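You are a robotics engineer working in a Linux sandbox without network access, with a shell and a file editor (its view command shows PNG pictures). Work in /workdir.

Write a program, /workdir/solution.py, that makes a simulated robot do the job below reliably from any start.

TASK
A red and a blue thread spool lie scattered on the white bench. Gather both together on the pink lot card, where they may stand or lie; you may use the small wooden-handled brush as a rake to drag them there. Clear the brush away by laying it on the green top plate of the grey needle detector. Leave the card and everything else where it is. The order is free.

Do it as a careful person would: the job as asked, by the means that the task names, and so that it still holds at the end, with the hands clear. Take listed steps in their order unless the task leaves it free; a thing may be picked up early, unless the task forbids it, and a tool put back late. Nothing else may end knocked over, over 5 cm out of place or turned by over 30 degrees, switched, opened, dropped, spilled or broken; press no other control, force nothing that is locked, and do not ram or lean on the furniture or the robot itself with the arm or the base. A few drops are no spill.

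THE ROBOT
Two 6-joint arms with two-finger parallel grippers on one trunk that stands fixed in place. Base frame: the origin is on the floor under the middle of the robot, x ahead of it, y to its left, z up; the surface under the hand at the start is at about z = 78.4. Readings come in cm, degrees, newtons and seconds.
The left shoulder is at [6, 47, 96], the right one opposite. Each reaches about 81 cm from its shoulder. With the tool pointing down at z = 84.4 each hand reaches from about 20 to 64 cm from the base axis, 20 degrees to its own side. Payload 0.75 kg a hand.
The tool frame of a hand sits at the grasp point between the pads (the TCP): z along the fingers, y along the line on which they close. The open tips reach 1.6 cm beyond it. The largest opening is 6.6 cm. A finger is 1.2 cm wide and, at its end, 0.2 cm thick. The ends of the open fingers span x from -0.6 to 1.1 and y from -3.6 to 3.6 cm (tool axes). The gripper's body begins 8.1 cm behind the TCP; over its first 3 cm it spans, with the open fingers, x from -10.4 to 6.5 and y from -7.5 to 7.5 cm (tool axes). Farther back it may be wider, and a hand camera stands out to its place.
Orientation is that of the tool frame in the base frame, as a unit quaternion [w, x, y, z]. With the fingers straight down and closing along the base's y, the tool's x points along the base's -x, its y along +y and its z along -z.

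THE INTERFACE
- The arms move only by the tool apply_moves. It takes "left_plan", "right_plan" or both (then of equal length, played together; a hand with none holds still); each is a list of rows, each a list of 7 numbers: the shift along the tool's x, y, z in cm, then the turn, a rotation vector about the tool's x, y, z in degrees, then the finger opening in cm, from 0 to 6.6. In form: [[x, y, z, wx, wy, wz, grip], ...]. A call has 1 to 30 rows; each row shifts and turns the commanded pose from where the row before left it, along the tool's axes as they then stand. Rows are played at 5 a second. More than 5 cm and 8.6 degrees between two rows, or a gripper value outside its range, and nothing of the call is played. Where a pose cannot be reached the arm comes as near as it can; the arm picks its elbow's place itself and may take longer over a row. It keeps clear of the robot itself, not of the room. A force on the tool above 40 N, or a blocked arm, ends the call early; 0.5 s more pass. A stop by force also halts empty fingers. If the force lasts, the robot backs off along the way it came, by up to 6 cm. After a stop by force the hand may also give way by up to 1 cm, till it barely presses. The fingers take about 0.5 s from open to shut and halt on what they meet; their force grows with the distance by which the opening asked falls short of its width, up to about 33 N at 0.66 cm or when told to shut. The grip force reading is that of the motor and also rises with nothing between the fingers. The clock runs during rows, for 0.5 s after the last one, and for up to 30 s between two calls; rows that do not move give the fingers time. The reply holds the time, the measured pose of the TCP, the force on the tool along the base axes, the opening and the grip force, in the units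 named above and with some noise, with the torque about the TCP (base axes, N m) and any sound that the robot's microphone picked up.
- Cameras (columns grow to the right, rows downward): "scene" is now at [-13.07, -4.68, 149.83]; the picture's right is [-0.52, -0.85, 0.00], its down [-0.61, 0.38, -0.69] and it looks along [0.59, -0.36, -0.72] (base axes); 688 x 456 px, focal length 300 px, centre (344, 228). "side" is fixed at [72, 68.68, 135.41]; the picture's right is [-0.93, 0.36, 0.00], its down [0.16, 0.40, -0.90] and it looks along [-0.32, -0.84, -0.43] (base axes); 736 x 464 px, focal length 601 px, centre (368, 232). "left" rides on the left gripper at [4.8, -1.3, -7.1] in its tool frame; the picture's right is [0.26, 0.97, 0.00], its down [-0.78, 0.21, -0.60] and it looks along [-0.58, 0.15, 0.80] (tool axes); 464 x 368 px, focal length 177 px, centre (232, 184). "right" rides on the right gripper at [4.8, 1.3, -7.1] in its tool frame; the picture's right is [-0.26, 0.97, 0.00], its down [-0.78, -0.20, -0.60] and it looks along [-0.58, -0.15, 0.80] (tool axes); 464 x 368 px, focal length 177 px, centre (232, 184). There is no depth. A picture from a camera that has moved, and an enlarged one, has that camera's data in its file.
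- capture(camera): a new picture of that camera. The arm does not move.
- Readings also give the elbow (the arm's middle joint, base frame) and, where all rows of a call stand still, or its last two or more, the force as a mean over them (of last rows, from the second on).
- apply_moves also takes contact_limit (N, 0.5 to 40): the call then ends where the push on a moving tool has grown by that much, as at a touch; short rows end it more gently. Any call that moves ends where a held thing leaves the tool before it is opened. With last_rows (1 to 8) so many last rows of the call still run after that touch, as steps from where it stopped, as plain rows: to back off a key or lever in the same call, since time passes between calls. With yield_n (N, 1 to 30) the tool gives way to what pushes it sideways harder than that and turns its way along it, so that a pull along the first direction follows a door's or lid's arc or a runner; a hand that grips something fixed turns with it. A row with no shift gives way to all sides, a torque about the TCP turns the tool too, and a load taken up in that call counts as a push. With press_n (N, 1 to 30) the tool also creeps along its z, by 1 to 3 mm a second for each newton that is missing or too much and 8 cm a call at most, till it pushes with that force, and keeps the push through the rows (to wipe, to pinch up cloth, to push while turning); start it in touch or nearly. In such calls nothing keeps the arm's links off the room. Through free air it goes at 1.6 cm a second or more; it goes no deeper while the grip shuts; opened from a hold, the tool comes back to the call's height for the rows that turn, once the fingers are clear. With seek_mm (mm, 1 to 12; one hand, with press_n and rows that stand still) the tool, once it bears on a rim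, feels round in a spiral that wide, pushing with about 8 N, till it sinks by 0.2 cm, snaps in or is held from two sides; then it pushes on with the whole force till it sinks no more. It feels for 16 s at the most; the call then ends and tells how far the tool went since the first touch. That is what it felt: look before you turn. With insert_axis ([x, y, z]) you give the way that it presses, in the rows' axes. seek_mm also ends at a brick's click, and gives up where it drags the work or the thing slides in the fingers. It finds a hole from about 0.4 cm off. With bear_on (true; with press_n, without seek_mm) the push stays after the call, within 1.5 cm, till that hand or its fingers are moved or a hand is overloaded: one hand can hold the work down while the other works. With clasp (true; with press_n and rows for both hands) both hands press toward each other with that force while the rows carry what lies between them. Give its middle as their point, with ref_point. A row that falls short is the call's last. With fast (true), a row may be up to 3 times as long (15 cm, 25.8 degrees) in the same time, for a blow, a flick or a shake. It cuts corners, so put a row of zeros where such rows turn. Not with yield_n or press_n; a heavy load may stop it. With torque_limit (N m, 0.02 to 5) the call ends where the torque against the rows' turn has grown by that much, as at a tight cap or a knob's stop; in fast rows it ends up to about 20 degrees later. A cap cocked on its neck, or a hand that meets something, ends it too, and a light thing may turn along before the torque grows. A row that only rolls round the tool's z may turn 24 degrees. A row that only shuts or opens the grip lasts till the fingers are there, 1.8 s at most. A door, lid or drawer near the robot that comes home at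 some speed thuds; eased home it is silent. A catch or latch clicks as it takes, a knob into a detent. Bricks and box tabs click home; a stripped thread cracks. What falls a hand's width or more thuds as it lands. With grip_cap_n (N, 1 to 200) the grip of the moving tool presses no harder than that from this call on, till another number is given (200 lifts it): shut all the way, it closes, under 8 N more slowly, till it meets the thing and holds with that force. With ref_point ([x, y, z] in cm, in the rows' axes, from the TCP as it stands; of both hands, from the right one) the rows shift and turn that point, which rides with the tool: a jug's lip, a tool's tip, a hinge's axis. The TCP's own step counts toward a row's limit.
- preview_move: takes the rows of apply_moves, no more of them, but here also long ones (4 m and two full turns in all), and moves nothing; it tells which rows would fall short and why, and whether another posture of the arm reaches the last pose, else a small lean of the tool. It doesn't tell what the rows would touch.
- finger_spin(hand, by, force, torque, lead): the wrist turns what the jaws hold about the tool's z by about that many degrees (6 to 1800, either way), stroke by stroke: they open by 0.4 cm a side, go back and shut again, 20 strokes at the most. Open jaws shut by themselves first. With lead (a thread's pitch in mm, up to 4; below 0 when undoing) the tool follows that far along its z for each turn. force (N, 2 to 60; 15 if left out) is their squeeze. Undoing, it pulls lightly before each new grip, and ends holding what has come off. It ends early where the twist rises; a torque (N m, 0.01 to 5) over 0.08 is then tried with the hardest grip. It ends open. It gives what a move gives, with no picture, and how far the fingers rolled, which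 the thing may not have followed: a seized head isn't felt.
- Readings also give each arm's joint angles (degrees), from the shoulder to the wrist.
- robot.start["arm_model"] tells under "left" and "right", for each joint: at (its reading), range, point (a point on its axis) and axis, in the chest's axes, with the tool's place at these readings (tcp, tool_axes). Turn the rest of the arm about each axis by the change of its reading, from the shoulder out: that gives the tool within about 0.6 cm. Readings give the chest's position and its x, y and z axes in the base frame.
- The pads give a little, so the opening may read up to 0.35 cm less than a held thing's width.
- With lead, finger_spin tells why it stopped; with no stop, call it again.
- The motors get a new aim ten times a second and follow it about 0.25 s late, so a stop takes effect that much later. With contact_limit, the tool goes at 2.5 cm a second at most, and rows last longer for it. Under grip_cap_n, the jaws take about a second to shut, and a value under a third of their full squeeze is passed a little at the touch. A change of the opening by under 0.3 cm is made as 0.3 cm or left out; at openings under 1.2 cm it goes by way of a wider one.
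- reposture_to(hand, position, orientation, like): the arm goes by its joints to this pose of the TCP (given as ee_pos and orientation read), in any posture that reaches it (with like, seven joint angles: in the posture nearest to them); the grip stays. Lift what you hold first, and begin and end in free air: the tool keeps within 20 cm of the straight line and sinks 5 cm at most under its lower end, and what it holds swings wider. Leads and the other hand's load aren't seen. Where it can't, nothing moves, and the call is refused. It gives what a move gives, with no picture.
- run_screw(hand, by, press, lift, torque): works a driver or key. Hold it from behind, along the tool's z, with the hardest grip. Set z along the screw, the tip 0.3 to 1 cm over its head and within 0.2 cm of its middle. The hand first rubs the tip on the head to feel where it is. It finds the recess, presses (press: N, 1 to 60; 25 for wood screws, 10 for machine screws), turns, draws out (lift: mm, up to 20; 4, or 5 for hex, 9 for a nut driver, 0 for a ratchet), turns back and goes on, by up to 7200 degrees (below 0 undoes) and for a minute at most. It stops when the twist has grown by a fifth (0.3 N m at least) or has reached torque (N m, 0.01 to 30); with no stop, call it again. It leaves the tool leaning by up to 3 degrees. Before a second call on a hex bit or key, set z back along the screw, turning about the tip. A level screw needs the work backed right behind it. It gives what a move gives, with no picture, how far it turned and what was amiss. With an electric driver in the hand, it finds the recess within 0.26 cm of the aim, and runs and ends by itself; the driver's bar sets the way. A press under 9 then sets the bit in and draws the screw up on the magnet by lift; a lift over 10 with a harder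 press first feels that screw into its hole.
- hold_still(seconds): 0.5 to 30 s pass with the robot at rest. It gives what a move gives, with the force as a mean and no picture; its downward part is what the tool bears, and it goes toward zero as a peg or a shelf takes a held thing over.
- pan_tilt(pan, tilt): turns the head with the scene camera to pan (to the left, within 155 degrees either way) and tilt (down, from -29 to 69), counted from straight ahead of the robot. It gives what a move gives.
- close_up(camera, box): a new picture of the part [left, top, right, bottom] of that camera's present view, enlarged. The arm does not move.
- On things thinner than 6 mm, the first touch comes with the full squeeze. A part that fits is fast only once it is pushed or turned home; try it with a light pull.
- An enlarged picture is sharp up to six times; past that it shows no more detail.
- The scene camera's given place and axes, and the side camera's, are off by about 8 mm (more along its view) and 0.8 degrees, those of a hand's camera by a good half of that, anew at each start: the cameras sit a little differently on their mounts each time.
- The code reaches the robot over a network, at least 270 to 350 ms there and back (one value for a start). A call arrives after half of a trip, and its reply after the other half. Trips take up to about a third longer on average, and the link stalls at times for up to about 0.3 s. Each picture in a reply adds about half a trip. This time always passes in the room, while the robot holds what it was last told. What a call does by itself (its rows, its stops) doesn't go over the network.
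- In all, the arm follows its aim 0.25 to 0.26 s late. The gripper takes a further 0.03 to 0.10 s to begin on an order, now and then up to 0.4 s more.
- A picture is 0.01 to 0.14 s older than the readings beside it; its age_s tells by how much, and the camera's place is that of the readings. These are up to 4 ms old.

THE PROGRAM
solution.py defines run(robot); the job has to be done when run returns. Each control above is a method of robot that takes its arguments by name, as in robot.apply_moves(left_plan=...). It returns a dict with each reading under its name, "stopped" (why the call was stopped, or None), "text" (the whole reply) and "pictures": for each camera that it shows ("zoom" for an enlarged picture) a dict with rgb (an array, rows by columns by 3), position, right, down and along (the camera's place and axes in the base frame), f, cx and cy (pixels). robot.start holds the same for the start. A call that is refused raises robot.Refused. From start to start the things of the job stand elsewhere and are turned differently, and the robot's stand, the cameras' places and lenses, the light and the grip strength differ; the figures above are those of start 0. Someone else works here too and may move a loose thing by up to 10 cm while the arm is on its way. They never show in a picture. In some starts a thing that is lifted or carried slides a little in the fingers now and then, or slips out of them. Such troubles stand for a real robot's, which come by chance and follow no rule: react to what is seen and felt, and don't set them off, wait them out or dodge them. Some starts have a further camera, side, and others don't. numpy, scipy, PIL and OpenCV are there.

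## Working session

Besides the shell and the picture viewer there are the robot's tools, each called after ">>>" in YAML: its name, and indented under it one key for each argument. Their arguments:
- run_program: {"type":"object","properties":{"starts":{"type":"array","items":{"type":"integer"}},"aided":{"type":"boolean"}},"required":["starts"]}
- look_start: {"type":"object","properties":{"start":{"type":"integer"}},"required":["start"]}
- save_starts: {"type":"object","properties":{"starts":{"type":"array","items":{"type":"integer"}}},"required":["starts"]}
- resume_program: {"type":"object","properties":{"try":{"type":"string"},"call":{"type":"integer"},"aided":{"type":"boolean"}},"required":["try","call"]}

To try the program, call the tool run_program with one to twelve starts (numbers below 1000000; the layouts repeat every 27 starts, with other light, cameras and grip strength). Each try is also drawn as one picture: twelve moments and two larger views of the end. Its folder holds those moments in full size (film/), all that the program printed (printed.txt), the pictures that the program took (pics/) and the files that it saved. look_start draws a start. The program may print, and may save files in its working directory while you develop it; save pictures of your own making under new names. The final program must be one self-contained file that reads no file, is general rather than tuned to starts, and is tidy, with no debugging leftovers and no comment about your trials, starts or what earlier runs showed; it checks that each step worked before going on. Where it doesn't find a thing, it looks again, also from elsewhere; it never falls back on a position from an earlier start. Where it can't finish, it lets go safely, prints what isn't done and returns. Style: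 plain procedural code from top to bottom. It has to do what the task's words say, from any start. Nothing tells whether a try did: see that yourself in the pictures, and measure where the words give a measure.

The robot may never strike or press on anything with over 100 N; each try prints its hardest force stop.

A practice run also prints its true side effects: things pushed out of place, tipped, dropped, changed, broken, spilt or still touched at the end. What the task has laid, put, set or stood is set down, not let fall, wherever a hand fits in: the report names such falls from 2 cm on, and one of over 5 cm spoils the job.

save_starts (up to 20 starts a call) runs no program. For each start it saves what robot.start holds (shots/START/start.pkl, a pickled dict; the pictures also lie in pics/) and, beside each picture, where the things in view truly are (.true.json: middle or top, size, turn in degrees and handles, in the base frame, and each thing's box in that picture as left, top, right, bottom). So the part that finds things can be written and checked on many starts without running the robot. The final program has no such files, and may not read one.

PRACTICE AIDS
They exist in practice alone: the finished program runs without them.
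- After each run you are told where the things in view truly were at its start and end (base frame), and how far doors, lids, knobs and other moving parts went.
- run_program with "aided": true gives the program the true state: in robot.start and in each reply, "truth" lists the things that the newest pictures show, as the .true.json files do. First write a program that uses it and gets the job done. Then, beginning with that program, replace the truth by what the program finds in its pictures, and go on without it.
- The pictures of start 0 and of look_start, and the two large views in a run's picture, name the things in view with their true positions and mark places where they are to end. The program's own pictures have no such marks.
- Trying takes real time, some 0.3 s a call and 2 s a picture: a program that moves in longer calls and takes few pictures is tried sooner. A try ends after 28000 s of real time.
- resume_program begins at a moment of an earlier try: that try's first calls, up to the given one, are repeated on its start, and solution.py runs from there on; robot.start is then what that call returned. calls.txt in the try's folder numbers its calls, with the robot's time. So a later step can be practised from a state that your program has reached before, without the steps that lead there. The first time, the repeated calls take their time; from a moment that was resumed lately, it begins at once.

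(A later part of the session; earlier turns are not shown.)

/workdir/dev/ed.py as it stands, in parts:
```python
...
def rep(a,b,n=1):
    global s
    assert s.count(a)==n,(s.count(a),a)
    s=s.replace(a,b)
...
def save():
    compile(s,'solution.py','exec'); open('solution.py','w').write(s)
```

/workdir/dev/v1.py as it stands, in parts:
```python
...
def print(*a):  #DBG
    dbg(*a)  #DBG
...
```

```bash
cd /workdir && sed -n 800,1200p solution.py
```

```text
    least = min(total_cost(dict(plan, take=0)) for plan in plans)
    if min(map(total_cost, plans)) > least + STOPOVER_COST and len(places):
        onward = np.min([total_cost(dict(plan, take=pose_costs(world, plan["grip"], places, headings, OPEN)))
                         for plan in plans], 0)
        if is_round(world["things"][name]):
            onward = np.repeat(onward.reshape(-1, len(HEADINGS)).min(1), len(HEADINGS))
        stops = places, headings, costs + onward + STOPOVER_COST
        for way in sorted([*ways_to_take(world, name), *ways_to_take(world, name, True)], key=total_cost)[:40]:
            plans.append(dict(way, onto="bench", poses=stops, put=put_costs(world, way["grip"], stops).min()))
    plan = min(plans, key=total_cost)
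    return plan if np.isfinite(total_cost(plan)) else None


def carrying_path(world, thing, grip, start, end):
    """Poses from one pose to another that keep the held thing low but clear of all else."""
    hand = grip["hand"]
    share = np.linspace(0, 1, 4 + int(np.linalg.norm(end[0] - start[0]) / 2.5))
    line = start[0] + np.outer(share, end[0] - start[0])
    outward = heading_of(line - SHOULDER[hand]) - grip["turn"]
    twists = wrapped(heading_of(np.array([start[1], end[1]]) @ grip["axes"][0]) - outward[[0, -1]])
    axes = grip_pose(grip, line, outward + np.interp(share, (0, 1), twists))[1]
    held = (body_points(thing) - grip["offset"]) @ grip["axes"]
    points = np.vstack([hand_points(hand, grip["width"]), held])
    levels = min(start[0][2], end[0][2]) + np.arange(22.0)
    trials = line[:, None] * (1, 1, 0) + levels[:, None] * UP
    room = clearance(world, trials - world["shift"][hand], axes[:, None], points)
    heights = levels[(room >= np.minimum(room.max(1, keepdims=True), 2.8)).argmax(1)]
    heights[[0, -1]] = start[0][2], end[0][2]
    apart = np.linalg.norm((line[:, None] - line)[..., :2], axis=-1)
    line[1:-1, 2] = (heights - 1.2 * apart).max(1)[1:-1]
    return list(zip(line, axes))


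# ---------------------------------------------------------------- moving

def sag(hand, position):
    """By how much the tool may hang below its command while it rises."""
    return SAG_PER_CM * np.linalg.norm((position - SHOULDER[hand])[..., :2], axis=-1, keepdims=True) * UP


def steps_between(start, end, step):
    """Evenly spaced poses after one pose up to another, each within one row of the last."""
    turn = Rotation.from_matrix(start[1].T @ end[1]).as_rotvec(degrees=True)
    count = 1 + int(max(np.linalg.norm(end[0] - start[0]) / step, np.linalg.norm(turn) / 7))
    return [(start[0] + share * (end[0] - start[0]), start[1] @ turned(share * turn))
            for share in np.arange(1, count + 1) / count]


def play_rows(robot, world, hand, track):
    """Play one row for each pose. False if the arm was stopped or cannot take the last pose."""
    for first in range(0, len(track), 12):
        poses, rows = [world["aim"][hand]] + track[first:first + 12], []
        for (aim, aim_axes), (position, axes) in zip(poses, poses[1:]):
            turn = Rotation.from_matrix(aim_axes.T @ axes).as_rotvec(degrees=True)
            rows.append([float(v) for v in (*(aim_axes.T @ (position - aim)), *turn, world["grip"][hand])])
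        try:
            world["reading"] = robot.apply_moves(**{hand + "_plan": rows})
        except robot.Refused as refusal:
            print(f"The {hand} arm could not move: {refusal}")
            return False
        stopped, fell_short = world["reading"]["stopped"], "out of reach" in world["reading"]["text"]
        if stopped: dbg("    stop:", world["reading"]["stopped"], world["reading"][hand + "_wrist_force"], hand_pose(world, hand)[0], np.round(world["reading"][hand + "_joint angles"]))  #DBG
        if fell_short: dbg("    stop: short", [l for l in world["reading"]["text"].split("\n") if "out of reach" in l], np.round(world["reading"][hand + "_joint angles"]))  #DBG
        world["aim"][hand] = hand_pose(world, hand) if stopped or fell_short else poses[-1]
        if stopped or fell_short and not swing(robot, world, hand, *poses[-1]):
            return False
    return True


def play(robot, world, hand, poses, step=2.5):
    """Command the tool along these poses: by rows, but by the joints where the wrist is nearly straight."""
    last, track = world["aim"][hand], []
    for pose in poses:
        for next_pose in steps_between(last, pose, step):
            before, after = joint_angles(hand, *last)[0], joint_angles(hand, *next_pose)[0]
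            last = next_pose
            if np.abs(after - before).max() < np.clip(after[5], 1.0, 14.0):
                track.append(next_pose)
            elif play_rows(robot, world, hand, track) and swing(robot, world, hand, *next_pose):
                dbg("    swung", after.round())  #DBG
                track = []
            else:
                return False
    return play_rows(robot, world, hand, track)


def steer(robot, world, hand, position, axes=None, step=2.0):
    """Move the command by as much as the tool is read to be off this pose."""
    (aim, aim_axes), (now, now_axes) = world["aim"][hand], hand_pose(world, hand)
    target = aim + position - now, aim_axes if axes is None else axes @ now_axes.T @ aim_axes
    return play(robot, world, hand, [target, target], step)


def set_fingers(robot, world, hand, *gaps):
    """Open or shut the fingers through these openings; give the opening that they reach."""
    world["grip"][hand] = gaps[-1]
    rows = [[0, 0, 0, 0, 0, 0, float(gap)] for gap in gaps + gaps[-1:] * 3]
    world["reading"] = robot.apply_moves(**{hand + "_plan": rows})
    return world["reading"][hand + "_finger_gap"]


def swing(robot, world, hand, position, axes):
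    """Go to a pose through free air, by the joints. False if the arm did not get there."""
    x, y, z, w = Rotation.from_matrix(axes).as_quat().tolist()
    try:
        world["reading"] = robot.reposture_to(hand=hand, position=position.tolist(), orientation=[w, x, y, z],
                                              like=joint_angles(hand, position, axes)[0].tolist())
    except robot.Refused as refusal:
        print(f"The {hand} arm could not move: {refusal}")
        return False
    world["aim"][hand] = hand_pose(world, hand) if world["reading"]["stopped"] else (position, axes)
    return not world["reading"]["stopped"]


def raised(world, hand, position, axes):
    """The pose that results when the shoulder lifts the whole arm above everything on the bench."""
    hinge = direction(-SIDE[hand] * joint_angles(hand, position, axes)[0][0] - 90.0)
    for angle in range(0, 42, 2):
        lift = turned(angle * hinge)
        lifted = SHOULDER[hand] + lift @ (position - SHOULDER[hand])
        if lifted[2] > world["bench_z"] + 24:
            break
    return lifted, lift @ axes


def park(robot, world, hand, place=PARKS[0]):
    """Lift the arm and take it out of the head camera's view."""
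    if hand_pose(world, hand)[0][2] < world["bench_z"] + 20:
        swing(robot, world, hand, *raised(world, hand, *hand_pose(world, hand)))
    pose = np.multiply(place, (1, SIDE[hand], 1)), tool_axes(0.0, 0.0)
    return swing(robot, world, hand, *pose) or play(robot, world, hand, [pose])


def calibrate(robot, world, hand):
    """Once for each hand, find from its fingertips where its camera really sits."""
    if hand not in world["mount_error"]:
        picture = take_picture(robot, world, hand)
        error = find_mount_error(picture, *hand_pose(world, hand), world["reading"][hand + "_finger_gap"])
        dbg("    mount", error)  #DBG
        if error is not None:
            world["mount_error"][hand] = error


def slipped(robot, world, hand):
    return set_fingers(robot, world, hand, 0.0) < 0.5


def back_off(robot, world, hand, reason):
    print(reason)
    steer(robot, world, hand, hand_pose(world, hand)[0] + 7 * UP)


def let_go(robot, world, hand, gap=OPEN):
    """Open the fingers gently, lift them a little and draw them back along themselves."""
    now = world["reading"][hand + "_finger_gap"]
    set_fingers(robot, world, hand, min(now + 0.3, OPEN), min(now + 0.8, OPEN), max(gap, min(now + 1.5, OPEN)))
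    aim, axes = world["aim"][hand]
    lifted = aim + sag(hand, aim)
    play(robot, world, hand, [(lifted, axes), (lifted - 9 * axes[:, 2], axes)], 1.5)


def follow(robot, world, hand, name, last, slack):
    """The thing as the hand camera sees it now, or None if it does not lie about as it was last seen."""
    calibrate(robot, world, hand)
    seen = look_closely(robot, world, hand, name, last["at"], slack, last)
    dbg("    look", seen and (seen["rest"], seen["at"].round(2), round(seen["heading"]), round(seen["score"], 2)), "tcp", hand_pose(world, hand)[0])  #DBG
    if not seen or seen["rest"] != last["rest"]:
        return None
    moved, turn = seen["at"] - last["at"], wrapped(seen["heading"] - last["heading"])
    if seen["kind"] == "spool":
        turn = 0.0 if is_round(seen) else wrapped(2 * turn) / 2
    if max(np.linalg.norm(moved[:2]), abs(moved[2])) > 3.5 + len(failures(world, name)) or abs(turn) > 15:
        return None
    return dict(seen, heading=last["heading"] + turn)


def pick_up(robot, world, name, plan):
    """Close in on the thing by the hand camera and grip it. Gives its middle and heading, or None."""
    grip, thing, hand = plan["grip"], world["things"][name], plan["grip"]["hand"]
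    seen = dict(thing, at=thing["at"] + world["shift"][hand])
    position, axes = grip_pose(grip, seen["at"], seen["heading"] + grip["skew"])
    hover = position + 10 * axes @ grip["way_out"]
    if not (swing(robot, world, hand, *raised(world, hand, hover, axes))
            and swing(robot, world, hand, hover + 3 * UP, axes)):
        return None
    world["grip"][hand] = OPEN
    steer(robot, world, hand, hover, axes)
    set_fingers(robot, world, hand, OPEN)
    for look, stand_off in enumerate((7.0, 4.5, 2.5) if name == "brush" else (6.5, 4.0, 2.0, 1.0)):
        seen = follow(robot, world, hand, name, seen, 1.5 if look else 4.0)
        if not seen:
            back_off(robot, world, hand, f"The {name} is not where it was seen.")
            return None
        world["shift"][hand] = np.clip(seen["at"] - thing["at"], -3, 3)
        if put_costs(world, grip, plan["poses"]).min() > plan["put"] + 2.5 + look:
            back_off(robot, world, hand, f"The {name} needs another grip.")
            return None
        position, axes = grip_pose(grip, seen["at"], seen["heading"] + grip["skew"])
        if stand_off < 3 and grip["opening"] < world["grip"][hand]:
            set_fingers(robot, world, hand, grip["opening"])
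        if not steer(robot, world, hand, position + stand_off * axes @ grip["way_out"], axes, 0.7):
            back_off(robot, world, hand, f"The way to the {name} is not clear.")
            return None
    for _ in range(4):
        now = hand_pose(world, hand)[0]
        if np.linalg.norm(now - position) > 0.25 and now[2] - world["aim"][hand][0][2] < 0.8:
            steer(robot, world, hand, position, step=0.3)
    dbg("    off", ((hand_pose(world, hand)[0] - position) @ axes).round(2), "press %.1f" % (hand_pose(world, hand)[0][2] - world["aim"][hand][0][2]), world["reading"][hand + "_wrist_force"])  #DBG
    gap = set_fingers(robot, world, hand, grip["width"] + 1.6, grip["width"] + 0.8, grip["width"], 0.0)
    dbg("    gap", world["reading"][hand + "_finger_gap"], "shift", world["shift"][hand].round(2), np.round(world["reading"][hand + "_joint angles"]))  #DBG
    if not -1.1 < gap - grip["width"] < 0.7:
        print(f"The fingers missed the {name}.")
        let_go(robot, world, hand)
        return None
    return seen["at"] + hand_pose(world, hand)[0] - position, seen["heading"] + grip["skew"]


def lower(robot, world, hand, position, axes):
    """Bring what is held down toward this pose, until the hand stops sinking because the thing bears.

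    Joint friction also holds the hand still, but only while the command is yet above it."""
    for _ in range(50):
        if world["reading"][hand + "_finger_gap"] < 0.5:
            return
        (aim, aim_axes), (before, before_axes) = world["aim"][hand], hand_pose(world, hand)
        height, step = before[2] - position[2], np.clip(sag(hand, position)[2] / 8, 0.25, 0.4)
        if height > 1.8:
            drop = np.clip(aim[2] - position[2] - 2.0, 0.4, 1.0 + max(aim[2] - before[2], 0.0))
            target = aim + (position - before) * (1, 1, 0) - drop * UP, axes @ before_axes.T @ aim_axes
        else:
            target = aim - step * UP, aim_axes
        play(robot, world, hand, [target], 0.7)
        target, now = world["aim"][hand], hand_pose(world, hand)[0]
        pressing = now[2] - target[0][2]
        dbg("     low %.1f" % (target[0][2] - position[2]), (now - position).round(2), world["reading"][hand + "_wrist_force"][2], world["reading"][hand + "_finger_gap"])  #DBG
        resisted = before[2] - now[2] < step / 3 or world["reading"][hand + "_wrist_force"][2] > 12
        if resisted and pressing > (-0.6 if height < 0.6 else 0.4) or pressing > 1.3 or height < -3.0:
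            break
    play(robot, world, hand, [(target[0] + (step + max(pressing, 0.0)) * UP, target[1])])


def carry(robot, world, thing, grip, at, heading):
    """Carry the held thing to just above a place and heading. False if it did not get there."""
    hand = grip["hand"]
    end = grip_pose(grip, at + CARRY_HEIGHT * UP, heading)
    for _ in range(2):
        position, axes = hand_pose(world, hand)
        start = position + CARRY_HEIGHT * UP, axes
        path = [(point + sag(hand, point), axes) for point, axes in carrying_path(world, thing, grip, start, end)]
        dbg("    path z", np.round([(p - sag(hand, p))[2] - position[2] for p, _ in path]))  #DBG
        if play(robot, world, hand, path) or slipped(robot, world, hand):
            break
    dbg("    carried", (hand_pose(world, hand)[0] - end[0]).round(1), world["reading"][hand + "_finger_gap"], np.round(world["reading"][hand + "_joint angles"]))  #DBG
    return np.linalg.norm((hand_pose(world, hand)[0] - end[0])[:2]) < 2.5


def place_on_card(robot, world, hand, place):
    """Where a planned place on the card is by the hand camera."""
    card = world["things"]["card"]
    expected = dict(card, at=card["at"] + world["shift"][hand])
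    seen = look_closely(robot, world, hand, "card", expected["at"], 3.0, expected)
    dbg("    sheet", seen and ((seen["at"] - expected["at"]).round(1), round(wrapped(seen["heading"] - card["heading"])), round(seen["score"], 2)))  #DBG
    if not seen or seen["score"] < 0.8 or np.linalg.norm(seen["at"] - expected["at"]) > 3.0:
        seen = expected
    return seen["at"] + turned(wrapped(2 * (seen["heading"] - card["heading"])) / 2 * UP) @ (place - card["at"])


def put_down(robot, world, name, plan, taken):
    """Set the held thing down at the best planned place, or else where it was taken. True if as planned."""
    grip, thing, hand = plan["grip"], world["things"][name], plan["grip"]["hand"]
    best = put_costs(world, grip, plan["poses"]).argmin()
    place, heading = plan["poses"][0][best], plan["poses"][1][best]
    dbg("    to", place.round(1), heading, "put %.1f" % put_costs(world, grip, plan["poses"]).min())  #DBG
    if plan["onto"] == "plate":
        world["shift"][hand][2] /= 2  # The arm's own share of the error in height changes with its reach.
    at = place + world["shift"][hand]
    arrived = carry(robot, world, thing, grip, at, heading)
    if not slipped(robot, world, hand):
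        if not arrived:
            print(f"The way with the {name} is blocked.")
            at, heading = taken
            carry(robot, world, thing, grip, at, heading)
        elif plan["onto"] == "card":
            at = place_on_card(robot, world, hand, place)
        lower(robot, world, hand, *grip_pose(grip, at, heading))
    if slipped(robot, world, hand):
        back_off(robot, world, hand, f"The {name} slipped from the fingers.")
        world["fallen"].add(name)
        return False
    let_go(robot, world, hand, grip["release"])
    world["last_seen"][name] = at - world["shift"][hand]
    world["fallen"].discard(name)
    return arrived


# ---------------------------------------------------------------- the job

def run(robot):
    world = {"reading": robot.start, "bench_z": ROUGH_BENCH_Z, "things": {}, "last_seen": {}, "fallen": set(),
             "failed": {name: [] for name in JOBS}, "mount": {}, "mount_error": {},
             "grip": {hand: OPEN for hand in HANDS}, "shift": {hand: np.zeros(3) for hand in HANDS}}
    world["aim"] = {hand: hand_pose(world, hand) for hand in HANDS}
    for hand in HANDS:
        calibrate(robot, world, hand)
        park(robot, world, hand)
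        calibrate(robot, world, hand)
    if not find_bench(robot, world):
        print("Not done: the needle detector was not found, and nothing was moved.")
        return

    survey(robot, world)
    for _ in range(MAX_ROUNDS):
        waiting = [name for name in JOBS if name in world["things"] and GOAL[name] in world["things"]
                   and (name in world["fallen"] or not in_place(world, name))]
        waiting.sort(key=lambda name: len(failures(world, name)) // 3)
        plans = ((name, plan_move(world, name)) for name in waiting)
        name, plan = next(((name, plan) for name, plan in plans if plan), (None, None))
        if not plan:
            break
        grip = plan["grip"]
        print(f"Moving the {name} onto the {plan['onto']} with the {grip['hand']} hand.")
        dbg("   ", "style", *grip["style"][1:], "o%.1f" % grip["opening"], "skew %d" % grip["skew"], "cost %.1f+%.1f" % (plan["take"], plan["put"]), "t", world["reading"]["time"])  #DBG
        taken = pick_up(robot, world, name, plan)
        if taken and put_down(robot, world, name, plan, taken):
            world["failed"][name].clear()
        else:
            world["failed"][name].append((world["things"][name]["at"], grip["style"]))
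        park(robot, world, grip["hand"])
        survey(robot, world)

    undone = [name for name in JOBS if not in_place(world, name)]
    for name in undone:
        print(f"Not done: the {name} is not seen on the {GOAL[name]}.")
    if not undone:
        print("Done: both spools are on the card and the brush lies on the plate.")
```

```bash
cd /workdir && cp solution.py dev/v6.py && cat > dev/final.sh <<'E'
#!/bin/bash
# strip debug lines from dev/main.py into solution.py
cd /workdir && grep -v '#DBG$' dev/main.py > solution.py
python -m py_compile solution.py && awk 'length>120{print FILENAME": "FNR": "length}' solution.py
grep -n -i 'dbg\|harness\|pickle\|open(' solution.py
python -m pyflakes solution.py 2>&1 | head
wc -l solution.py
E
diff solution.py dev/main.py && bash dev/final.sh; cat dev/mk.sh; cat dev/ed.py; cat dev/r.sh
python - <<'E'
import ast,re
src=open('/workdir/solution.py').read()
t=ast.parse(src)
names=[]
for n in t.body:
    if isinstance(n,ast.FunctionDef): names.append(n.name)
    elif isinstance(n,ast.Assign):
        for tt in n.targets:
            for x in ast.walk(tt):
                if isinstance(x,ast.Name): names.append(x.id)
for n in names:
    c=len(re.findall(r'\b'+n+r'\b',src))
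    if c<2: print('unused',n)
# unused locals / args
for f in ast.walk(t):
    if isinstance(f,ast.FunctionDef):
        st={x.id for x in ast.walk(f) if isinstance(x,ast.Name) and isinstance(x.ctx,ast.Store)}|{a.arg for a in f.args.args}
        ld={x.id for x in ast.walk(f) if isinstance(x,ast.Name) and isinstance(x.ctx,ast.Load)}
        u=st-ld-{'_'}
        if u: print(f.name,u)
E
```

```text
python3.13: No module named pyflakes
1105 solution.py
# usage: dev/mk.sh BRUSH SPOOL EXTRA ; without args strips the harness
cd /workdir; python - "$@" <<'P'
import sys
s=open('solution.py').read().split('\n\n\n#HARNESS')[0].rstrip('\n')+'\n'
if len(sys.argv)>1: s+=open('dev/drop_harness.py').read().replace('BRUSH_DROPS',sys.argv[1]).replace('SPOOL_DROPS',sys.argv[2]).replace('EXTRA',sys.argv[3])
compile(s,'s','exec'); open('solution.py','w').write(s)
P
s=open('solution.py').read()
def rep(a,b,n=1):
    global s
    assert s.count(a)==n,(s.count(a),a)
    s=s.replace(a,b)
def fn(name,text):
    global s
    a=s.index('\ndef '+name+'(')+1; b=s.find('\n\n\n',a)
    s=s[:a]+text.strip('\n')+(s[b:] if b>0 else '\n')
def save():
    compile(s,'solution.py','exec'); open('solution.py','w').write(s)
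cd /workdir; python dev/rs.py $1 | sed 's/!The [a-z ]* is not where it was seen./NWS/; s/tcp \[[^]]*\]//; s/stopped in row . (.* hand): //' | cut -c1-230 | grep -v "^  \(red\|blue\)>card . [0-9,.]* c[0-9.+]* g[0-9.]* car[0-9.]* z-\?0[0-9.]* F[0-9.]* \(DONE\)\?$" | awk '/^0/{n=0} {if(n++<12)print}'
unused run
blobs {'count'}
```

```bash
cd /workdir && cp dev/main.py solution.py && python - <<'E'
import sys; sys.path.insert(0,'dev')
import ed
ed.rep("    count, labels, stats, centres = cv2.connectedComponentsWithStats","    _, labels, stats, centres = cv2.connectedComponentsWithStats")
ed.save()
E
cp solution.py dev/main.py && bash dev/final.sh; awk '{ if (length($0)>118) print FNR": "length($0)}' solution.py; sed -n 50,62p solution.py; cat dev/rs.py; ls runs | tail -12; ls runs/019_start130
```

```text
python3.13: No module named pyflakes
1105 solution.py
225: 120
640: 120
681: 119

# The map of the bench, in cells of 1 cm, and the headings that plans choose from.
MAP_CORNER, MAP_SHAPE = np.array([0.0, -105.0]), (106, 216, 32)
HEADINGS = np.arange(-180.0, 180.0, 10.0)
STOPOVER_COST = 3.0


# ---------------------------------------------------------------- geometry

def turned(rotation_vector):
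    return Rotation.from_rotvec(np.asarray(rotation_vector, float), degrees=True).as_matrix()


import sys,glob,re
for d in sorted(glob.glob('runs/%s_*'%sys.argv[1]),key=lambda x:int(x.split('start')[1])):
    out=[]
    L=open(d+'/log.txt').read().split('\n')
    for i,l in enumerate(L):
        if l.startswith('Moving'):
            m=re.match(r"Moving the (.*) onto the (\w+) with the (\w)",l); n=L[i+1]
            out.append('\n  %s>%s %s %s c%s'%(m[1].split()[0],m[2],m[3],re.search(r'style (.*) skew',n)[1].replace(' o6.6','').replace(' ',','),re.search(r'cost ([\d.+]+)',n)[1]))
        elif l.startswith('    true') and 'slipped' in ''.join(L[i-8:i]): out.append(re.sub(r'\s+',' ',l))
        elif l.startswith('    gap'): out.append('g'+l.split()[1])
        elif l.startswith('    carried'): out.append('car'+l[13:].split(']')[0].split()[-1])
        elif l.startswith('    sheet') and '1.0)' not in l[-7:]: out.append(re.sub(r'[\s()]+','',l))
        elif l.startswith('     low') and not L[i+1].startswith('     low'): out.append('z'+l.split(']')[0].split()[-1]+' F'+l.split(']')[1].split()[0])
        elif 'slipped' in l: out.append('SLIP')
        elif l.startswith('    stop') or 'None' in l and not l.startswith('    {') or (l and l[0]!=' '): out.append('!'+l.strip()[:70] if not l.startswith('Done') else 'DONE')
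        elif l.startswith('  seen') and ('upright' not in l or float(re.search(r'score ([\d.]+)',l)[1])<0.8): (lambda t: t in out or out.append(t))('?'+re.sub(r'\[.*\] (-?\d+) score (\d.\d).*',r'\2',l.strip()[5:]))
    print(d[5:],' '.join(out))
018_start5
018_start9
019_start121
019_start122
019_start123
019_start124
019_start125
019_start126
019_start127
019_start128
019_start129
019_start130
calls.txt
film
film.png
log.txt
looks.pkl
pics
printed.txt
solution.py
```

>>> run_program:
  starts: [131,132,133,134,135,136,137,138,139,140,141,142]

```text
start 131: the program ran to its end; ended at 201 s after 141 calls; force stops 0; side effects: none; picture: runs/020_start131/film.png
truly, at the start (base frame, cm): thread spool middle [39.6, 9.6, 79.6], turned -170.0 degrees; lot card top [27.1, -7.3, 77.5], turned -58.0 degrees; thread spool middle [30.1, 4.5, 79.6], turned -156.0 degrees; suede brush middle [28.2, -30.7, 78.8], turned 75.0 degrees; detector plate top [74.5, -18.5, 85.6], turned -86.0 degrees; lot card middle [27.1, -7.3, 77.5], turned -55.0 degrees; count key middle [54.0, 0.9, 82.6], slid to -0.0 (shut 0.0, open 0.5); zero key middle [54.1, -1.1, 82.6], slid to -0.0 (shut 0.0, open 0.5); tally counter middle [54.1, 0.1, 79.8], turned -88.0 degrees; eraser middle [54.8, -37.4, 78.0], turned -18.0 degrees; single boot upper from beside the counter middle [59.7, 15.9, 84.1]; detector power key middle [62.8, -35.3, 82.4], slid to -0.0 (shut 0.0, open 0.2); detector test card middle [55.4, -9.8, 77.7], turned -82.0 degrees
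truly, at the end (base frame, cm): thread spool middle [25.4, -5.2, 79.6], turned -161.0 degrees; lot card top [27.1, -7.3, 77.5], turned -58.0 degrees; thread spool middle [28.5, -9.0, 79.6], turned -160.0 degrees; suede brush middle [73.2, -22.3, 87.0], turned -138.0 degrees; detector plate top [74.5, -18.5, 85.6], turned -86.0 degrees
truly, parts that move: count key slides from 0 (shut) to 5 (open) mm: -0 at the start, -0 to -0 on the way, -0 at the end; zero key slides from 0 (shut) to 5 (open) mm: -0 at the start, -0 to -0 on the way, -0 at the end; detector power key slides from 0 (shut) to 2 (open) mm: -0 at the start, -0 to -0 on the way, -0 at the end
Moving the brush onto the plate with the right hand.
Moving the red spool onto the card with the left hand.
The red spool is not where it was seen.
Moving the red spool onto the card with the right hand.
Moving the blue spool onto the card with the left hand.
Done: both spools are on the card and the brush lies on the plate.

start 132: the program ran to its end; ended at 183 s after 137 calls; force stops 0; side effects: none; picture: runs/020_start132/film.png
truly, at the start (base frame, cm): thread spool middle [39.9, 24.6, 79.8], turned 107.0 degrees; lot card top [39.2, 2.1, 77.8], turned -13.0 degrees; thread spool middle [26.1, -2.4, 79.8], turned -110.0 degrees; suede brush middle [36.5, -29.6, 79.1], turned -59.0 degrees; detector plate top [73.7, -16.7, 85.8], turned -91.0 degrees; lot card middle [39.2, 2.1, 77.7], turned -10.0 degrees; count key middle [52.6, 3.3, 82.8], slid to -0.0 (shut 0.0, open 0.5); tally counter middle [52.6, 2.5, 80.1], turned -91.0 degrees; single boot upper from beside the counter middle [58.9, 18.0, 84.3]; detector test card middle [53.5, -7.5, 77.9], turned -85.0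 degrees; eraser middle [51.6, -35.0, 78.3], turned -21.0 degrees; single boot upper from before the crate middle [58.6, 37.8, 84.3]; detector power key middle [60.7, -32.6, 82.6], slid to -0.0 (shut 0.0, open 0.2)
truly, at the end (base frame, cm): thread spool middle [36.7, 2.1, 79.9], turned 117.0 degrees; lot card top [39.2, 2.1, 77.8], turned -13.0 degrees; thread spool middle [41.3, 1.8, 79.9], turned -69.0 degrees; suede brush middle [74.0, -26.0, 87.3], turned -138.0 degrees; detector plate top [73.7, -16.7, 85.8], turned -91.0 degrees
truly, parts that move: count key slides from 0 (shut) to 5 (open) mm: -0 at the start, -0 to -0 on the way, -0 at the end; detector power key slides from 0 (shut) to 2 (open) mm: -0 at the start, -0 to -0 on the way, -0 at the end; zero key slides from 0 (shut) to 5 (open) mm: -0 at the start, -0 to -0 on the way, -0 at the end
Moving the brush onto the plate with the right hand.
Moving the red spool onto the card with the left hand.
Moving the blue spool onto the card with the left hand.
The blue spool is not where it was seen.
Moving the blue spool onto the card with the left hand.
Done: both spools are on the card and the brush lies on the plate.

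start 133: the program ran to its end; ended at 169 s after 122 calls; force stops 0; side effects: none; picture: runs/020_start133/film.png
truly, at the start (base frame, cm): thread spool middle [26.9, 18.2, 79.8], turned 58.0 degrees; lot card top [35.5, -0.6, 77.7], turned 157.0 degrees; thread spool middle [39.7, 12.1, 79.8], turned -38.0 degrees; suede brush middle [28.4, -34.0, 79.1], turned -66.0 degrees; detector plate top [73.7, -18.1, 85.8], turned -91.0 degrees; lot card middle [35.5, -0.6, 77.7], turned 160.0 degrees; count key middle [52.8, 2.1, 82.8], slid to -0.0 (shut 0.0, open 0.5); zero key middle [52.8, 0.1, 82.8], slid to -0.0 (shut 0.0, open 0.5); tally counter middle [52.8, 1.3, 80.1], turned -91.0 degrees; single boot upper from beside the counter middle [59.3, 16.8, 84.3]; detector test card middle [53.6, -8.7, 77.9], turned -85.0 degrees; single boot upper from before the crate middle [59.2, 36.6, 84.3]; eraser middle [51.6, -36.2, 78.3], turned -21.0 degrees
truly, at the end (base frame, cm): thread spool middle [37.3, -1.0, 79.9], turned 68.0 degrees; lot card top [35.5, -0.6, 77.7], turned 157.0 degrees; thread spool middle [33.0, 1.2, 79.9], turned -56.0 degrees; suede brush middle [73.6, -26.7, 87.3], turned -139.0 degrees; detector plate top [73.7, -18.1, 85.8], turned -91.0 degrees; eraser middle [51.6, -36.2, 78.3], turned -21.0 degrees
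truly, parts that move: count key slides from 0 (shut) to 5 (open) mm: -0 at the start, -0 to -0 on the way, -0 at the end; zero key slides from 0 (shut) to 5 (open) mm: -0 at the start, -0 to -0 on the way, -0 at the end; detector power key slides from 0 (shut) to 2 (open) mm: -0 at the start, -0 to -0 on the way, -0 at the end
Moving the brush onto the plate with the right hand.
Moving the red spool onto the card with the left hand.
Moving the blue spool onto the card with the left hand.
Done: both spools are on the card and the brush lies on the plate.

start 134: the program ran to its end; ended at 166 s after 121 calls; force stops 0; side effects: none; picture: runs/020_start134/film.png
truly, at the start (base frame, cm): thread spool middle [40.0, 10.1, 80.1], turned -1.0 degrees; lot card top [28.5, -4.6, 78.0], turned 93.0 degrees; thread spool middle [38.5, 2.7, 80.1], turned 46.0 degrees; suede brush middle [32.3, -33.4, 79.4], turned -58.0 degrees; detector plate top [75.1, -21.1, 86.1], turned -92.0 degrees; lot card middle [28.5, -4.6, 78.0], turned 96.0 degrees; eraser middle [53.8, -36.2, 78.5], turned -22.0 degrees; count key middle [55.7, 2.0, 83.1], slid to -0.0 (shut 0.0, open 0.5); detector test card middle [56.3, -8.8, 78.2], turned -86.0 degrees; detector power key middle [61.8, -36.7, 82.9], slid to -0.0 (shut 0.0, open 0.2); tally counter middle [55.6, 1.2, 80.4], turned -92.0 degrees; single boot upper from beside the counter middle [62.4, 16.6, 84.6]; needle detector middle [74.3, -21.1, 82.1], turned -92.0 degrees
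truly, at the end (base frame, cm): thread spool middle [27.7, -2.0, 80.2], turned -21.0 degrees; lot card top [28.5, -4.6, 78.0], turned 93.0 degrees; thread spool middle [29.2, -6.8, 80.2], turned 46.0 degrees; suede brush middle [74.5, -26.3, 87.6], turned -139.0 degrees; detector plate top [75.1, -21.1, 86.1], turned -92.0 degrees
truly, parts that move: count key slides from 0 (shut) to 5 (open) mm: -0 at the start, -0 to -0 on the way, -0 at the end; detector power key slides from 0 (shut) to 2 (open) mm: -0 at the start, -0 to -0 on the way, -0 at the end; zero key slides from 0 (shut) to 5 (open) mm: -0 at the start, -0 to -0 on the way, -0 at the end
Moving the brush onto the plate with the right hand.
Moving the red spool onto the card with the right hand.
Moving the blue spool onto the card with the left hand.
Done: both spools are on the card and the brush lies on the plate.

start 135: the program ran to its end; ended at 225 s after 159 calls; force stops 0; side effects: none; picture: runs/020_start135/film.png
truly, at the start (base frame, cm): thread spool middle [42.3, 7.4, 79.3], turned 151.0 degrees; lot card top [40.5, -7.4, 77.2], turned -76.0 degrees; thread spool middle [29.5, 3.2, 79.3], turned -90.0 degrees; suede brush middle [30.3, -40.7, 78.5], turned 19.0 degrees; detector plate top [77.0, -24.6, 85.3], turned -90.0 degrees; lot card middle [40.5, -7.4, 77.1], turned -73.0 degrees; count key middle [54.8, -6.8, 82.2], slid to -0.0 (shut 0.0, open 0.5); zero key middle [54.9, -8.8, 82.2], slid to -0.0 (shut 0.0, open 0.5); tally counter middle [54.8, -7.6, 79.5], turned -89.0 degrees; single boot upper from beside the counter middle [60.6, 8.2, 83.8]; detector test card middle [56.1, -17.5, 77.4], turned -83.0 degrees; single boot upper from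 before the crate middle [59.6, 28.0, 83.8]
truly, at the end (base frame, cm): thread spool middle [41.5, -9.9, 79.3], turned -158.0 degrees; lot card top [40.6, -7.4, 77.2], turned -76.0 degrees; thread spool middle [39.5, -5.1, 79.3], turned -90.0 degrees; suede brush middle [75.2, -30.0, 86.7], turned -138.0 degrees; detector plate top [77.0, -24.6, 85.3], turned -90.0 degrees
truly, parts that move: count key slides from 0 (shut) to 5 (open) mm: -0 at the start, -0 to -0 on the way, -0 at the end; zero key slides from 0 (shut) to 5 (open) mm: -0 at the start, -0 to -0 on the way, -0 at the end; detector power key slides from 0 (shut) to 2 (open) mm: -0 at the start, -0 to -0 on the way, -0 at the end
Moving the brush onto the bench with the right hand.
Moving the brush onto the plate with the right hand.
Moving the red spool onto the card with the left hand.
Moving the blue spool onto the card with the right hand.
Done: both spools are on the card and the brush lies on the plate.

start 136: the program ran to its end; ended at 172 s after 122 calls; force stops 0; side effects: none; picture: runs/020_start136/film.png
truly, at the start (base frame, cm): thread spool middle [38.0, 17.6, 81.1], turned 59.0 degrees; lot card top [42.9, 4.3, 79.0], turned -55.0 degrees; thread spool middle [34.2, -4.3, 81.1], turned 88.0 degrees; suede brush middle [27.8, -25.1, 80.4], turned 94.0 degrees; detector plate top [76.2, -17.9, 87.1], turned -93.0 degrees; lot card middle [42.9, 4.3, 79.0], turned -52.0 degrees; zero key middle [56.0, 1.1, 84.1], slid to -0.0 (shut 0.0, open 0.5); detector test card middle [56.5, -7.7, 79.2], turned -87.0 degrees; count key middle [56.1, 3.1, 84.1], slid to -0.0 (shut 0.0, open 0.5); eraser middle [53.3, -35.1, 79.6], turned -23.0 degrees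; tally counter middle [56.1, 2.3, 81.4], turned -93.0 degrees; detector power key middle [62.5, -33.1, 83.9], slid to -0.0 (shut 0.0, open 0.2); single boot upper from beside the counter middle [63.2, 17.5, 85.6]
truly, at the end (base frame, cm): thread spool middle [40.7, 5.4, 81.2], turned 51.0 degrees; lot card top [42.9, 4.4, 79.0], turned -55.0 degrees; thread spool middle [44.4, 1.8, 81.2], turned 97.0 degrees; suede brush middle [74.6, -27.3, 88.6], turned -138.0 degrees; detector plate top [76.2, -17.9, 87.1], turned -93.0 degrees
truly, parts that move: zero key slides from 0 (shut) to 5 (open) mm: -0 at the start, -0 to -0 on the way, -0 at the end; count key slides from 0 (shut) to 5 (open) mm: -0 at the start, -0 to -0 on the way, -0 at the end; detector power key slides from 0 (shut) to 2 (open) mm: -0 at the start, -0 to -0 on the way, -0 at the end
Moving the brush onto the plate with the right hand.
Moving the red spool onto the card with the left hand.
Moving the blue spool onto the card with the left hand.
Done: both spools are on the card and the brush lies on the plate.

start 137: the program ran to its end; ended at 193 s after 142 calls; force stops 0; side effects: none; picture: runs/020_start137/film.png
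truly, at the start (base frame, cm): thread spool middle [61.5, 26.0, 80.3], turned -83.0 degrees; lot card top [50.7, 4.6, 78.3], turned -52.0 degrees; thread spool middle [57.0, 14.6, 80.3], turned -34.0 degrees; suede brush middle [35.6, -9.3, 79.6], turned -142.0 degrees; detector plate top [77.1, -21.5, 86.3], turned -129.0 degrees; eraser middle [48.5, -22.4, 78.8], turned -59.0 degrees; lot card middle [50.7, 4.6, 78.2], turned -49.0 degrees; detector power key middle [57.1, -26.1, 83.1], slid to -0.0 (shut 0.0, open 0.2)
truly, at the end (base frame, cm): thread spool middle [52.1, 2.6, 80.4], turned -124.0 degrees; lot card top [50.7, 4.6, 78.3], turned -52.0 degrees; thread spool middle [49.3, 6.2, 80.4], turned -43.0 degrees; suede brush middle [73.6, -26.5, 87.8], turned -165.0 degrees; detector plate top [77.1, -21.5, 86.3], turned -129.0 degrees
truly, parts that move: detector power key slides from 0 (shut) to 2 (open) mm: -0 at the start, -0 to -0 on the way, -0 at the end; zero key slides from 0 (shut) to 5 (open) mm: -0 at the start, -0 to -0 on the way, -0 at the end; count key slides from 0 (shut) to 5 (open) mm: -0 at the start, -0 to -0 on the way, -0 at the end
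Moving the brush onto the plate with the right hand.
Moving the red spool onto the card with the left hand.
Moving the blue spool onto the card with the left hand.
The blue spool is not where it was seen.
Moving the blue spool onto the card with the left hand.
Done: both spools are on the card and the brush lies on the plate.

start 138: the program ran to its end; ended at 257 s after 177 calls; force stops 0; side effects: none; picture: runs/020_start138/film.png
truly, at the start (base frame, cm): thread spool middle [29.4, 56.4, 80.5], turned -43.0 degrees; lot card top [46.2, 35.3, 78.4], turned 99.0 degrees; thread spool middle [36.0, 50.8, 80.5], turned -15.0 degrees; suede brush middle [46.1, 10.5, 79.8], turned -29.0 degrees; detector plate top [78.3, 28.5, 86.5], turned -83.0 degrees; lot card middle [46.2, 35.3, 78.4], turned 102.0 degrees; zero key middle [55.1, 43.8, 83.5], slid to -0.0 (shut 0.0, open 0.5); count key middle [54.9, 45.8, 83.5], slid to -0.0 (shut 0.0, open 0.5); tally counter middle [55.0, 45.0, 80.8], turned -83.0 degrees; eraser middle [58.8, 7.7, 79.0], turned -13.0 degrees; detector test card middle [57.1, 35.2, 78.6], turned -77.0 degrees; single boot upper from beside the counter middle [59.3, 61.2, 85.0]; detector power key middle [67.5, 11.2, 83.3], slid to -0.0 (shut 0.0, open 0.2)
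truly, at the end (base frame, cm): thread spool middle [45.3, 37.7, 80.6], turned -140.0 degrees; lot card top [46.3, 35.3, 78.4], turned 99.0 degrees; thread spool middle [47.0, 32.7, 80.6], turned -45.0 degrees; suede brush middle [78.0, 39.8, 88.0], turned 162.0 degrees; detector plate top [78.3, 28.5, 86.5], turned -83.0 degrees; count key middle [54.9, 45.8, 83.5], slid to -0.0 (shut 0.0, open 0.5); zero key middle [55.1, 43.8, 83.5], slid to -0.0 (shut 0.0, open 0.5); lot card middle [46.3, 35.3, 78.4], turned 102.0 degrees; tally counter middle [55.0, 45.0, 80.8], turned -83.0 degrees
truly, parts that move: zero key slides from 0 (shut) to 5 (open) mm: -0 at the start, -0 to -0 on the way, -0 at the end; count key slides from 0 (shut) to 5 (open) mm: -0 at the start, -0 to -0 on the way, -0 at the end; detector power key slides from 0 (shut) to 2 (open) mm: -0 at the start, -0 to -0 on the way, -0 at the end
Moving the brush onto the bench with the left hand.
Moving the brush onto the plate with the left hand.
Moving the red spool onto the card with the left hand.
Moving the blue spool onto the card with the left hand.
The blue spool is not where it was seen.
Moving the blue spool onto the card with the left hand.
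Done: both spools are on the card and the brush lies on the plate.

start 139: the program ran to its end; ended at 185 s after 132 calls; force stops 0; side effects: none; picture: runs/020_start139/film.png
truly, at the start (base frame, cm): thread spool middle [38.8, 72.3, 81.1], turned -51.0 degrees; lot card top [33.2, 50.7, 79.0], turned -138.0 degrees; thread spool middle [45.2, 54.7, 81.1], turned -121.0 degrees; suede brush middle [52.3, 22.5, 80.3], turned 52.0 degrees; detector plate top [79.4, 32.4, 87.1], turned -85.0 degrees; zero key middle [56.5, 48.1, 84.1], slid to -0.0 (shut 0.0, open 0.5); lot card middle [33.2, 50.7, 79.0], turned -135.0 degrees; count key middle [56.4, 50.1, 84.1], slid to -0.0 (shut 0.0, open 0.5); tally counter middle [56.4, 49.3, 81.3], turned -85.0 degrees; detector test card middle [58.4, 39.5, 79.2], turned -79.0 degrees; tied bundle of ten uppers middle [48.6, -84.5, 101.2], turned 5.0 degrees; single boot upper from beside the counter middle [61.1, 65.4, 85.6]
truly, at the end (base frame, cm): thread spool middle [31.0, 49.1, 81.2], turned -50.0 degrees; lot card top [33.2, 50.6, 79.0], turned -138.0 degrees; thread spool middle [34.5, 52.4, 81.2], turned -120.0 degrees; suede brush middle [78.1, 41.7, 88.5], turned 162.0 degrees; detector plate top [79.4, 32.4, 87.1], turned -85.0 degrees; lot card middle [33.2, 50.6, 79.0], turned -135.0 degrees; zero key middle [56.5, 48.1, 84.1], slid to -0.0 (shut 0.0, open 0.5); count key middle [56.4, 50.1, 84.1], slid to -0.0 (shut 0.0, open 0.5)
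truly, parts that move: zero key slides from 0 (shut) to 5 (open) mm: -0 at the start, -0 to -0 on the way, -0 at the end; count key slides from 0 (shut) to 5 (open) mm: -0 at the start, -0 to -0 on the way, -0 at the end; detector power key slides from 0 (shut) to 2 (open) mm: -0 at the start, -0 to -0 on the way, -0 at the end
Moving the brush onto the plate with the left hand.
Moving the red spool onto the card with the left hand.
Moving the blue spool onto the card with the left hand.
Done: both spools are on the card and the brush lies on the plate.

start 140: the program ran to its end; ended at 163 s after 122 calls; force stops 0; side effects: none; picture: runs/020_start140/film.png
truly, at the start (base frame, cm): thread spool middle [51.2, 7.3, 79.4], turned 46.0 degrees; lot card top [32.6, -12.9, 77.3], turned 174.0 degrees; thread spool middle [43.4, 2.7, 79.4], turned 66.0 degrees; suede brush middle [29.2, -26.7, 78.6], turned -114.0 degrees; detector plate top [76.4, -22.2, 85.4], turned -96.0 degrees; count key middle [57.5, -0.1, 82.4], slid to -0.0 (shut 0.0, open 0.5); lot card middle [32.6, -12.9, 77.3], turned 177.0 degrees; tally counter middle [57.4, -0.9, 79.6], turned -96.0 degrees; single boot upper from beside the counter middle [65.3, 13.9, 83.9]; eraser middle [52.7, -38.1, 77.8], turned -26.0 degrees; detector test card middle [57.3, -10.9, 77.5], turned -90.0 degrees; detector power key middle [61.9, -36.6, 82.2], slid to -0.0 (shut 0.0, open 0.2)
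truly, at the end (base frame, cm): thread spool middle [29.4, -12.8, 79.4], turned 45.0 degrees; lot card top [32.6, -13.0, 77.3], turned 174.0 degrees; thread spool middle [35.2, -13.6, 79.4], turned 64.0 degrees; suede brush middle [74.0, -32.1, 86.8], turned -155.0 degrees; detector plate top [76.4, -22.2, 85.4], turned -96.0 degrees
truly, parts that move: count key slides from 0 (shut) to 5 (open) mm: -0 at the start, -0 to -0 on the way, -0 at the end; detector power key slides from 0 (shut) to 2 (open) mm: -0 at the start, -0 to -0 on the way, -0 at the end; zero key slides from 0 (shut) to 5 (open) mm: -0 at the start, -0 to -0 on the way, -0 at the end
Moving the brush onto the plate with the right hand.
Moving the red spool onto the card with the right hand.
Moving the blue spool onto the card with the left hand.
Done: both spools are on the card and the brush lies on the plate.

start 141: the program ran to its end; ended at 252 s after 173 calls; force stops 0; side effects: none; picture: runs/020_start141/film.png
truly, at the start (base frame, cm): thread spool middle [48.3, -2.6, 80.7], turned -174.0 degrees; lot card top [35.3, -34.2, 78.6], turned -118.0 degrees; thread spool middle [26.9, -4.6, 80.7], turned -98.0 degrees; suede brush middle [36.9, -49.2, 80.0], turned -17.0 degrees; detector plate top [77.8, -38.7, 86.7], turned -93.0 degrees; lot card middle [35.3, -34.2, 78.6], turned -115.0 degrees; count key middle [57.7, -17.7, 83.7], slid to -0.0 (shut 0.0, open 0.5); zero key middle [57.6, -19.7, 83.7], slid to -0.0 (shut 0.0, open 0.5); tally counter middle [57.7, -18.5, 81.0], turned -93.0 degrees; eraser middle [54.9, -55.9, 79.2], turned -23.0 degrees; single boot upper from beside the counter middle [64.8, -3.3, 85.2]; detector power key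 middle [64.1, -53.9, 83.5], slid to -0.0 (shut 0.0, open 0.2)
truly, at the end (base frame, cm): thread spool middle [34.2, -36.8, 80.8], turned -155.0 degrees; lot card top [35.4, -34.1, 78.6], turned -118.0 degrees; thread spool middle [35.6, -32.5, 80.8], turned -139.0 degrees; suede brush middle [78.8, -45.6, 88.2], turned 177.0 degrees; detector plate top [77.8, -38.7, 86.7], turned -93.0 degrees; lot card middle [35.4, -34.1, 78.6], turned -115.0 degrees
truly, parts that move: count key slides from 0 (shut) to 5 (open) mm: -0 at the start, -0 to -0 on the way, -0 at the end; zero key slides from 0 (shut) to 5 (open) mm: -0 at the start, -0 to -0 on the way, -0 at the end; detector power key slides from 0 (shut) to 2 (open) mm: -0 at the start, -0 to -0 on the way, -0 at the end
Moving the brush onto the bench with the right hand.
Moving the brush onto the plate with the right hand.
Moving the red spool onto the card with the right hand.
Moving the blue spool onto the card with the right hand.
Done: both spools are on the card and the brush lies on the plate.

start 142: the program ran to its end; ended at 231 s after 170 calls; force stops 0; side effects: none; picture: runs/020_start142/film.png
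truly, at the start (base frame, cm): thread spool middle [35.0, 2.5, 80.1], turned -158.0 degrees; lot card top [41.1, -18.4, 78.0], turned -88.0 degrees; thread spool middle [33.1, 19.0, 80.1], turned -48.0 degrees; suede brush middle [38.9, -34.4, 79.3], turned 166.0 degrees; detector plate top [75.0, -16.1, 86.1], turned -89.0 degrees; count key middle [53.4, 3.4, 83.1], slid to -0.0 (shut 0.0, open 0.5); zero key middle [53.4, 1.4, 83.1], slid to -0.0 (shut 0.0, open 0.5); tally counter middle [53.4, 2.6, 80.3], turned -89.0 degrees; lot card middle [41.1, -18.4, 78.0], turned -85.0 degrees; detector test card middle [54.6, -7.4, 78.2], turned -83.0 degrees; eraser middle [53.6, -34.9, 78.5], turned -19.0 degrees; single boot upper from beside the counter middle [59.3, 18.3, 84.6]; detector power key middle [62.5, -32.3, 82.9], slid to -0.0 (shut 0.0, open 0.2); needle detector middle [74.2, -16.1, 82.0], turned -89.0 degrees
truly, at the end (base frame, cm): thread spool middle [41.8, -20.3, 80.1], turned -127.0 degrees; lot card top [41.1, -18.3, 78.0], turned -88.0 degrees; thread spool middle [40.5, -15.9, 80.1], turned -106.0 degrees; suede brush middle [75.1, -24.5, 87.5], turned -151.0 degrees; detector plate top [75.0, -16.1, 86.1], turned -89.0 degrees; single boot upper from before the crate middle [58.4, 38.0, 84.6]
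truly, parts that move: count key slides from 0 (shut) to 5 (open) mm: -0 at the start, -0 to -0 on the way, -0 at the end; zero key slides from 0 (shut) to 5 (open) mm: -0 at the start, -0 to -0 on the way, -0 at the end; detector power key slides from 0 (shut) to 2 (open) mm: -0 at the start, -0 to -0 on the way, -0 at the end
Moving the brush onto the plate with the right hand.
The brush slipped from the fingers.
Moving the brush onto the plate with the right hand.
The brush is not where it was seen.
Moving the brush onto the plate with the right hand.
Moving the red spool onto the card with the right hand.
Moving the blue spool onto the card with the right hand.
Done: both spools are on the card and the brush lies on the plate.
```

```bash
cd /workdir && cat > dev/meas.py <<'E'
import numpy as np,sys
def loc(p,c,a):
    a=np.radians(a); d=np.array(p[:2])-c[:2]
    return np.array([d@[np.cos(a),np.sin(a)],d@[-np.sin(a),np.cos(a)]])
for l in sys.stdin:
    if not l.strip(): continue
    v=[float(x) for x in l.replace(',',' ').split()]
    n=int(v[0]); s1=v[1:4]; c=v[4:7]; ca=v[7]; s2=v[8:11]; b=v[11:14]; ba=v[14]; p=v[15:18]; pa=v[18]
    m=[(np.array([6.35,3.8])-np.abs(loc(s,np.array(c),ca))).min()-1.4 for s in (s1,s2)]
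    u=np.array([np.cos(np.radians(ba)),np.sin(np.radians(ba))]); w=np.array([-u[1],u[0]])
    bm=min((np.array([19,9.5])-np.abs(loc(np.array(b[:2])+i*8*u+j*1.6*w,np.array(p),pa))).min() for i in(-1,1) for j in(-1,1))
    print(n,'spool rim inside card by %.1f %.1f, dz %.1f %.1f | brush box inside plate by %.1f dz %.1f'%(*m,s1[2]-c[2],s2[2]-c[2],bm,b[2]-p[2]))
E
python dev/meas.py <<'E'
131 25.4 -5.2 79.6 27.1 -7.3 77.5 -58 28.5 -9.0 79.6 73.2 -22.3 87.0 -138 74.5 -18.5 85.6 -86
132 36.7 2.1 79.9 39.2 2.1 77.8 -13 41.3 1.8 79.9 74.0 -26.0 87.3 -138 73.7 -16.7 85.8 -91
133 37.3 -1.0 79.9 35.5 -0.6 77.7 157 33.0 1.2 79.9 73.6 -26.7 87.3 -139 73.7 -18.1 85.8 -91
134 27.7 -2.0 80.2 28.5 -4.6 78.0 93 29.2 -6.8 80.2 74.5 -26.3 87.6 -139 75.1 -21.1 86.1 -92
135 41.5 -9.9 79.3 40.6 -7.4 77.2 -76 39.5 -5.1 79.3 75.2 -30.0 86.7 -138 77.0 -24.6 85.3 -90
136 40.7 5.4 81.2 42.9 4.4 79.0 -55 44.4 1.8 81.2 74.6 -27.3 88.6 -138 76.2 -17.9 87.1 -93
137 52.1 2.6 80.4 50.7 4.6 78.3 -52 49.3 6.2 80.4 73.6 -26.5 87.8 -165 77.1 -21.5 86.3 -129
138 45.3 37.7 80.6 46.3 35.3 78.4 99 47.0 32.7 80.6 78.0 39.8 88.0 162 78.3 28.5 86.5 -83
139 31.0 49.1 81.2 33.2 50.6 79.0 -138 34.5 52.4 81.2 78.1 41.7 88.5 162 79.4 32.4 87.1 -85
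140 29.4 -12.8 79.4 32.6 -13.0 77.3 174 35.2 -13.6 79.4 74.0 -32.1 86.8 -155 76.4 -22.2 85.4 -96
141 34.2 -36.8 80.8 35.4 -34.1 78.6 -118 35.6 -32.5 80.8 78.8 -45.6 88.2 177 77.8 -38.7 86.7 -93
142 41.8 -20.3 80.1 41.1 -18.3 78.0 -88 40.5 -15.9 80.1 75.1 -24.5 87.5 -151 75.0 -16.1 86.1 -89
E
```

```text
131 spool rim inside card by 2.1 2.1, dz 2.1 2.1 | brush box inside plate by 0.6 dz 1.4
132 spool rim inside card by 1.8 2.2, dz 2.1 2.1 | brush box inside plate by 2.1 dz 1.5
133 spool rim inside card by 2.1 1.7, dz 2.2 2.2 | brush box inside plate by 2.4 dz 1.5
134 spool rim inside card by 1.7 1.8, dz 2.2 2.2 | brush box inside plate by 2.1 dz 1.5
135 spool rim inside card by 2.1 1.9, dz 2.1 2.1 | brush box inside plate by 0.7 dz 1.4
136 spool rim inside card by 1.2 2.0, dz 2.2 2.2 | brush box inside plate by 1.6 dz 1.5
137 spool rim inside card by 2.3 2.3, dz 2.1 2.1 | brush box inside plate by 3.1 dz 1.5
138 spool rim inside card by 1.8 2.1, dz 2.2 2.2 | brush box inside plate by 0.5 dz 1.5
139 spool rim inside card by 2.0 1.9, dz 2.2 2.2 | brush box inside plate by 1.0 dz 1.4
140 spool rim inside card by 1.7 2.1, dz 2.1 2.1 | brush box inside plate by 0.5 dz 1.4
141 spool rim inside card by 2.0 1.8, dz 2.2 2.2 | brush box inside plate by 0.1 dz 1.5
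142 spool rim inside card by 1.8 1.9, dz 2.1 2.1 | brush box inside plate by 1.6 dz 1.4
```

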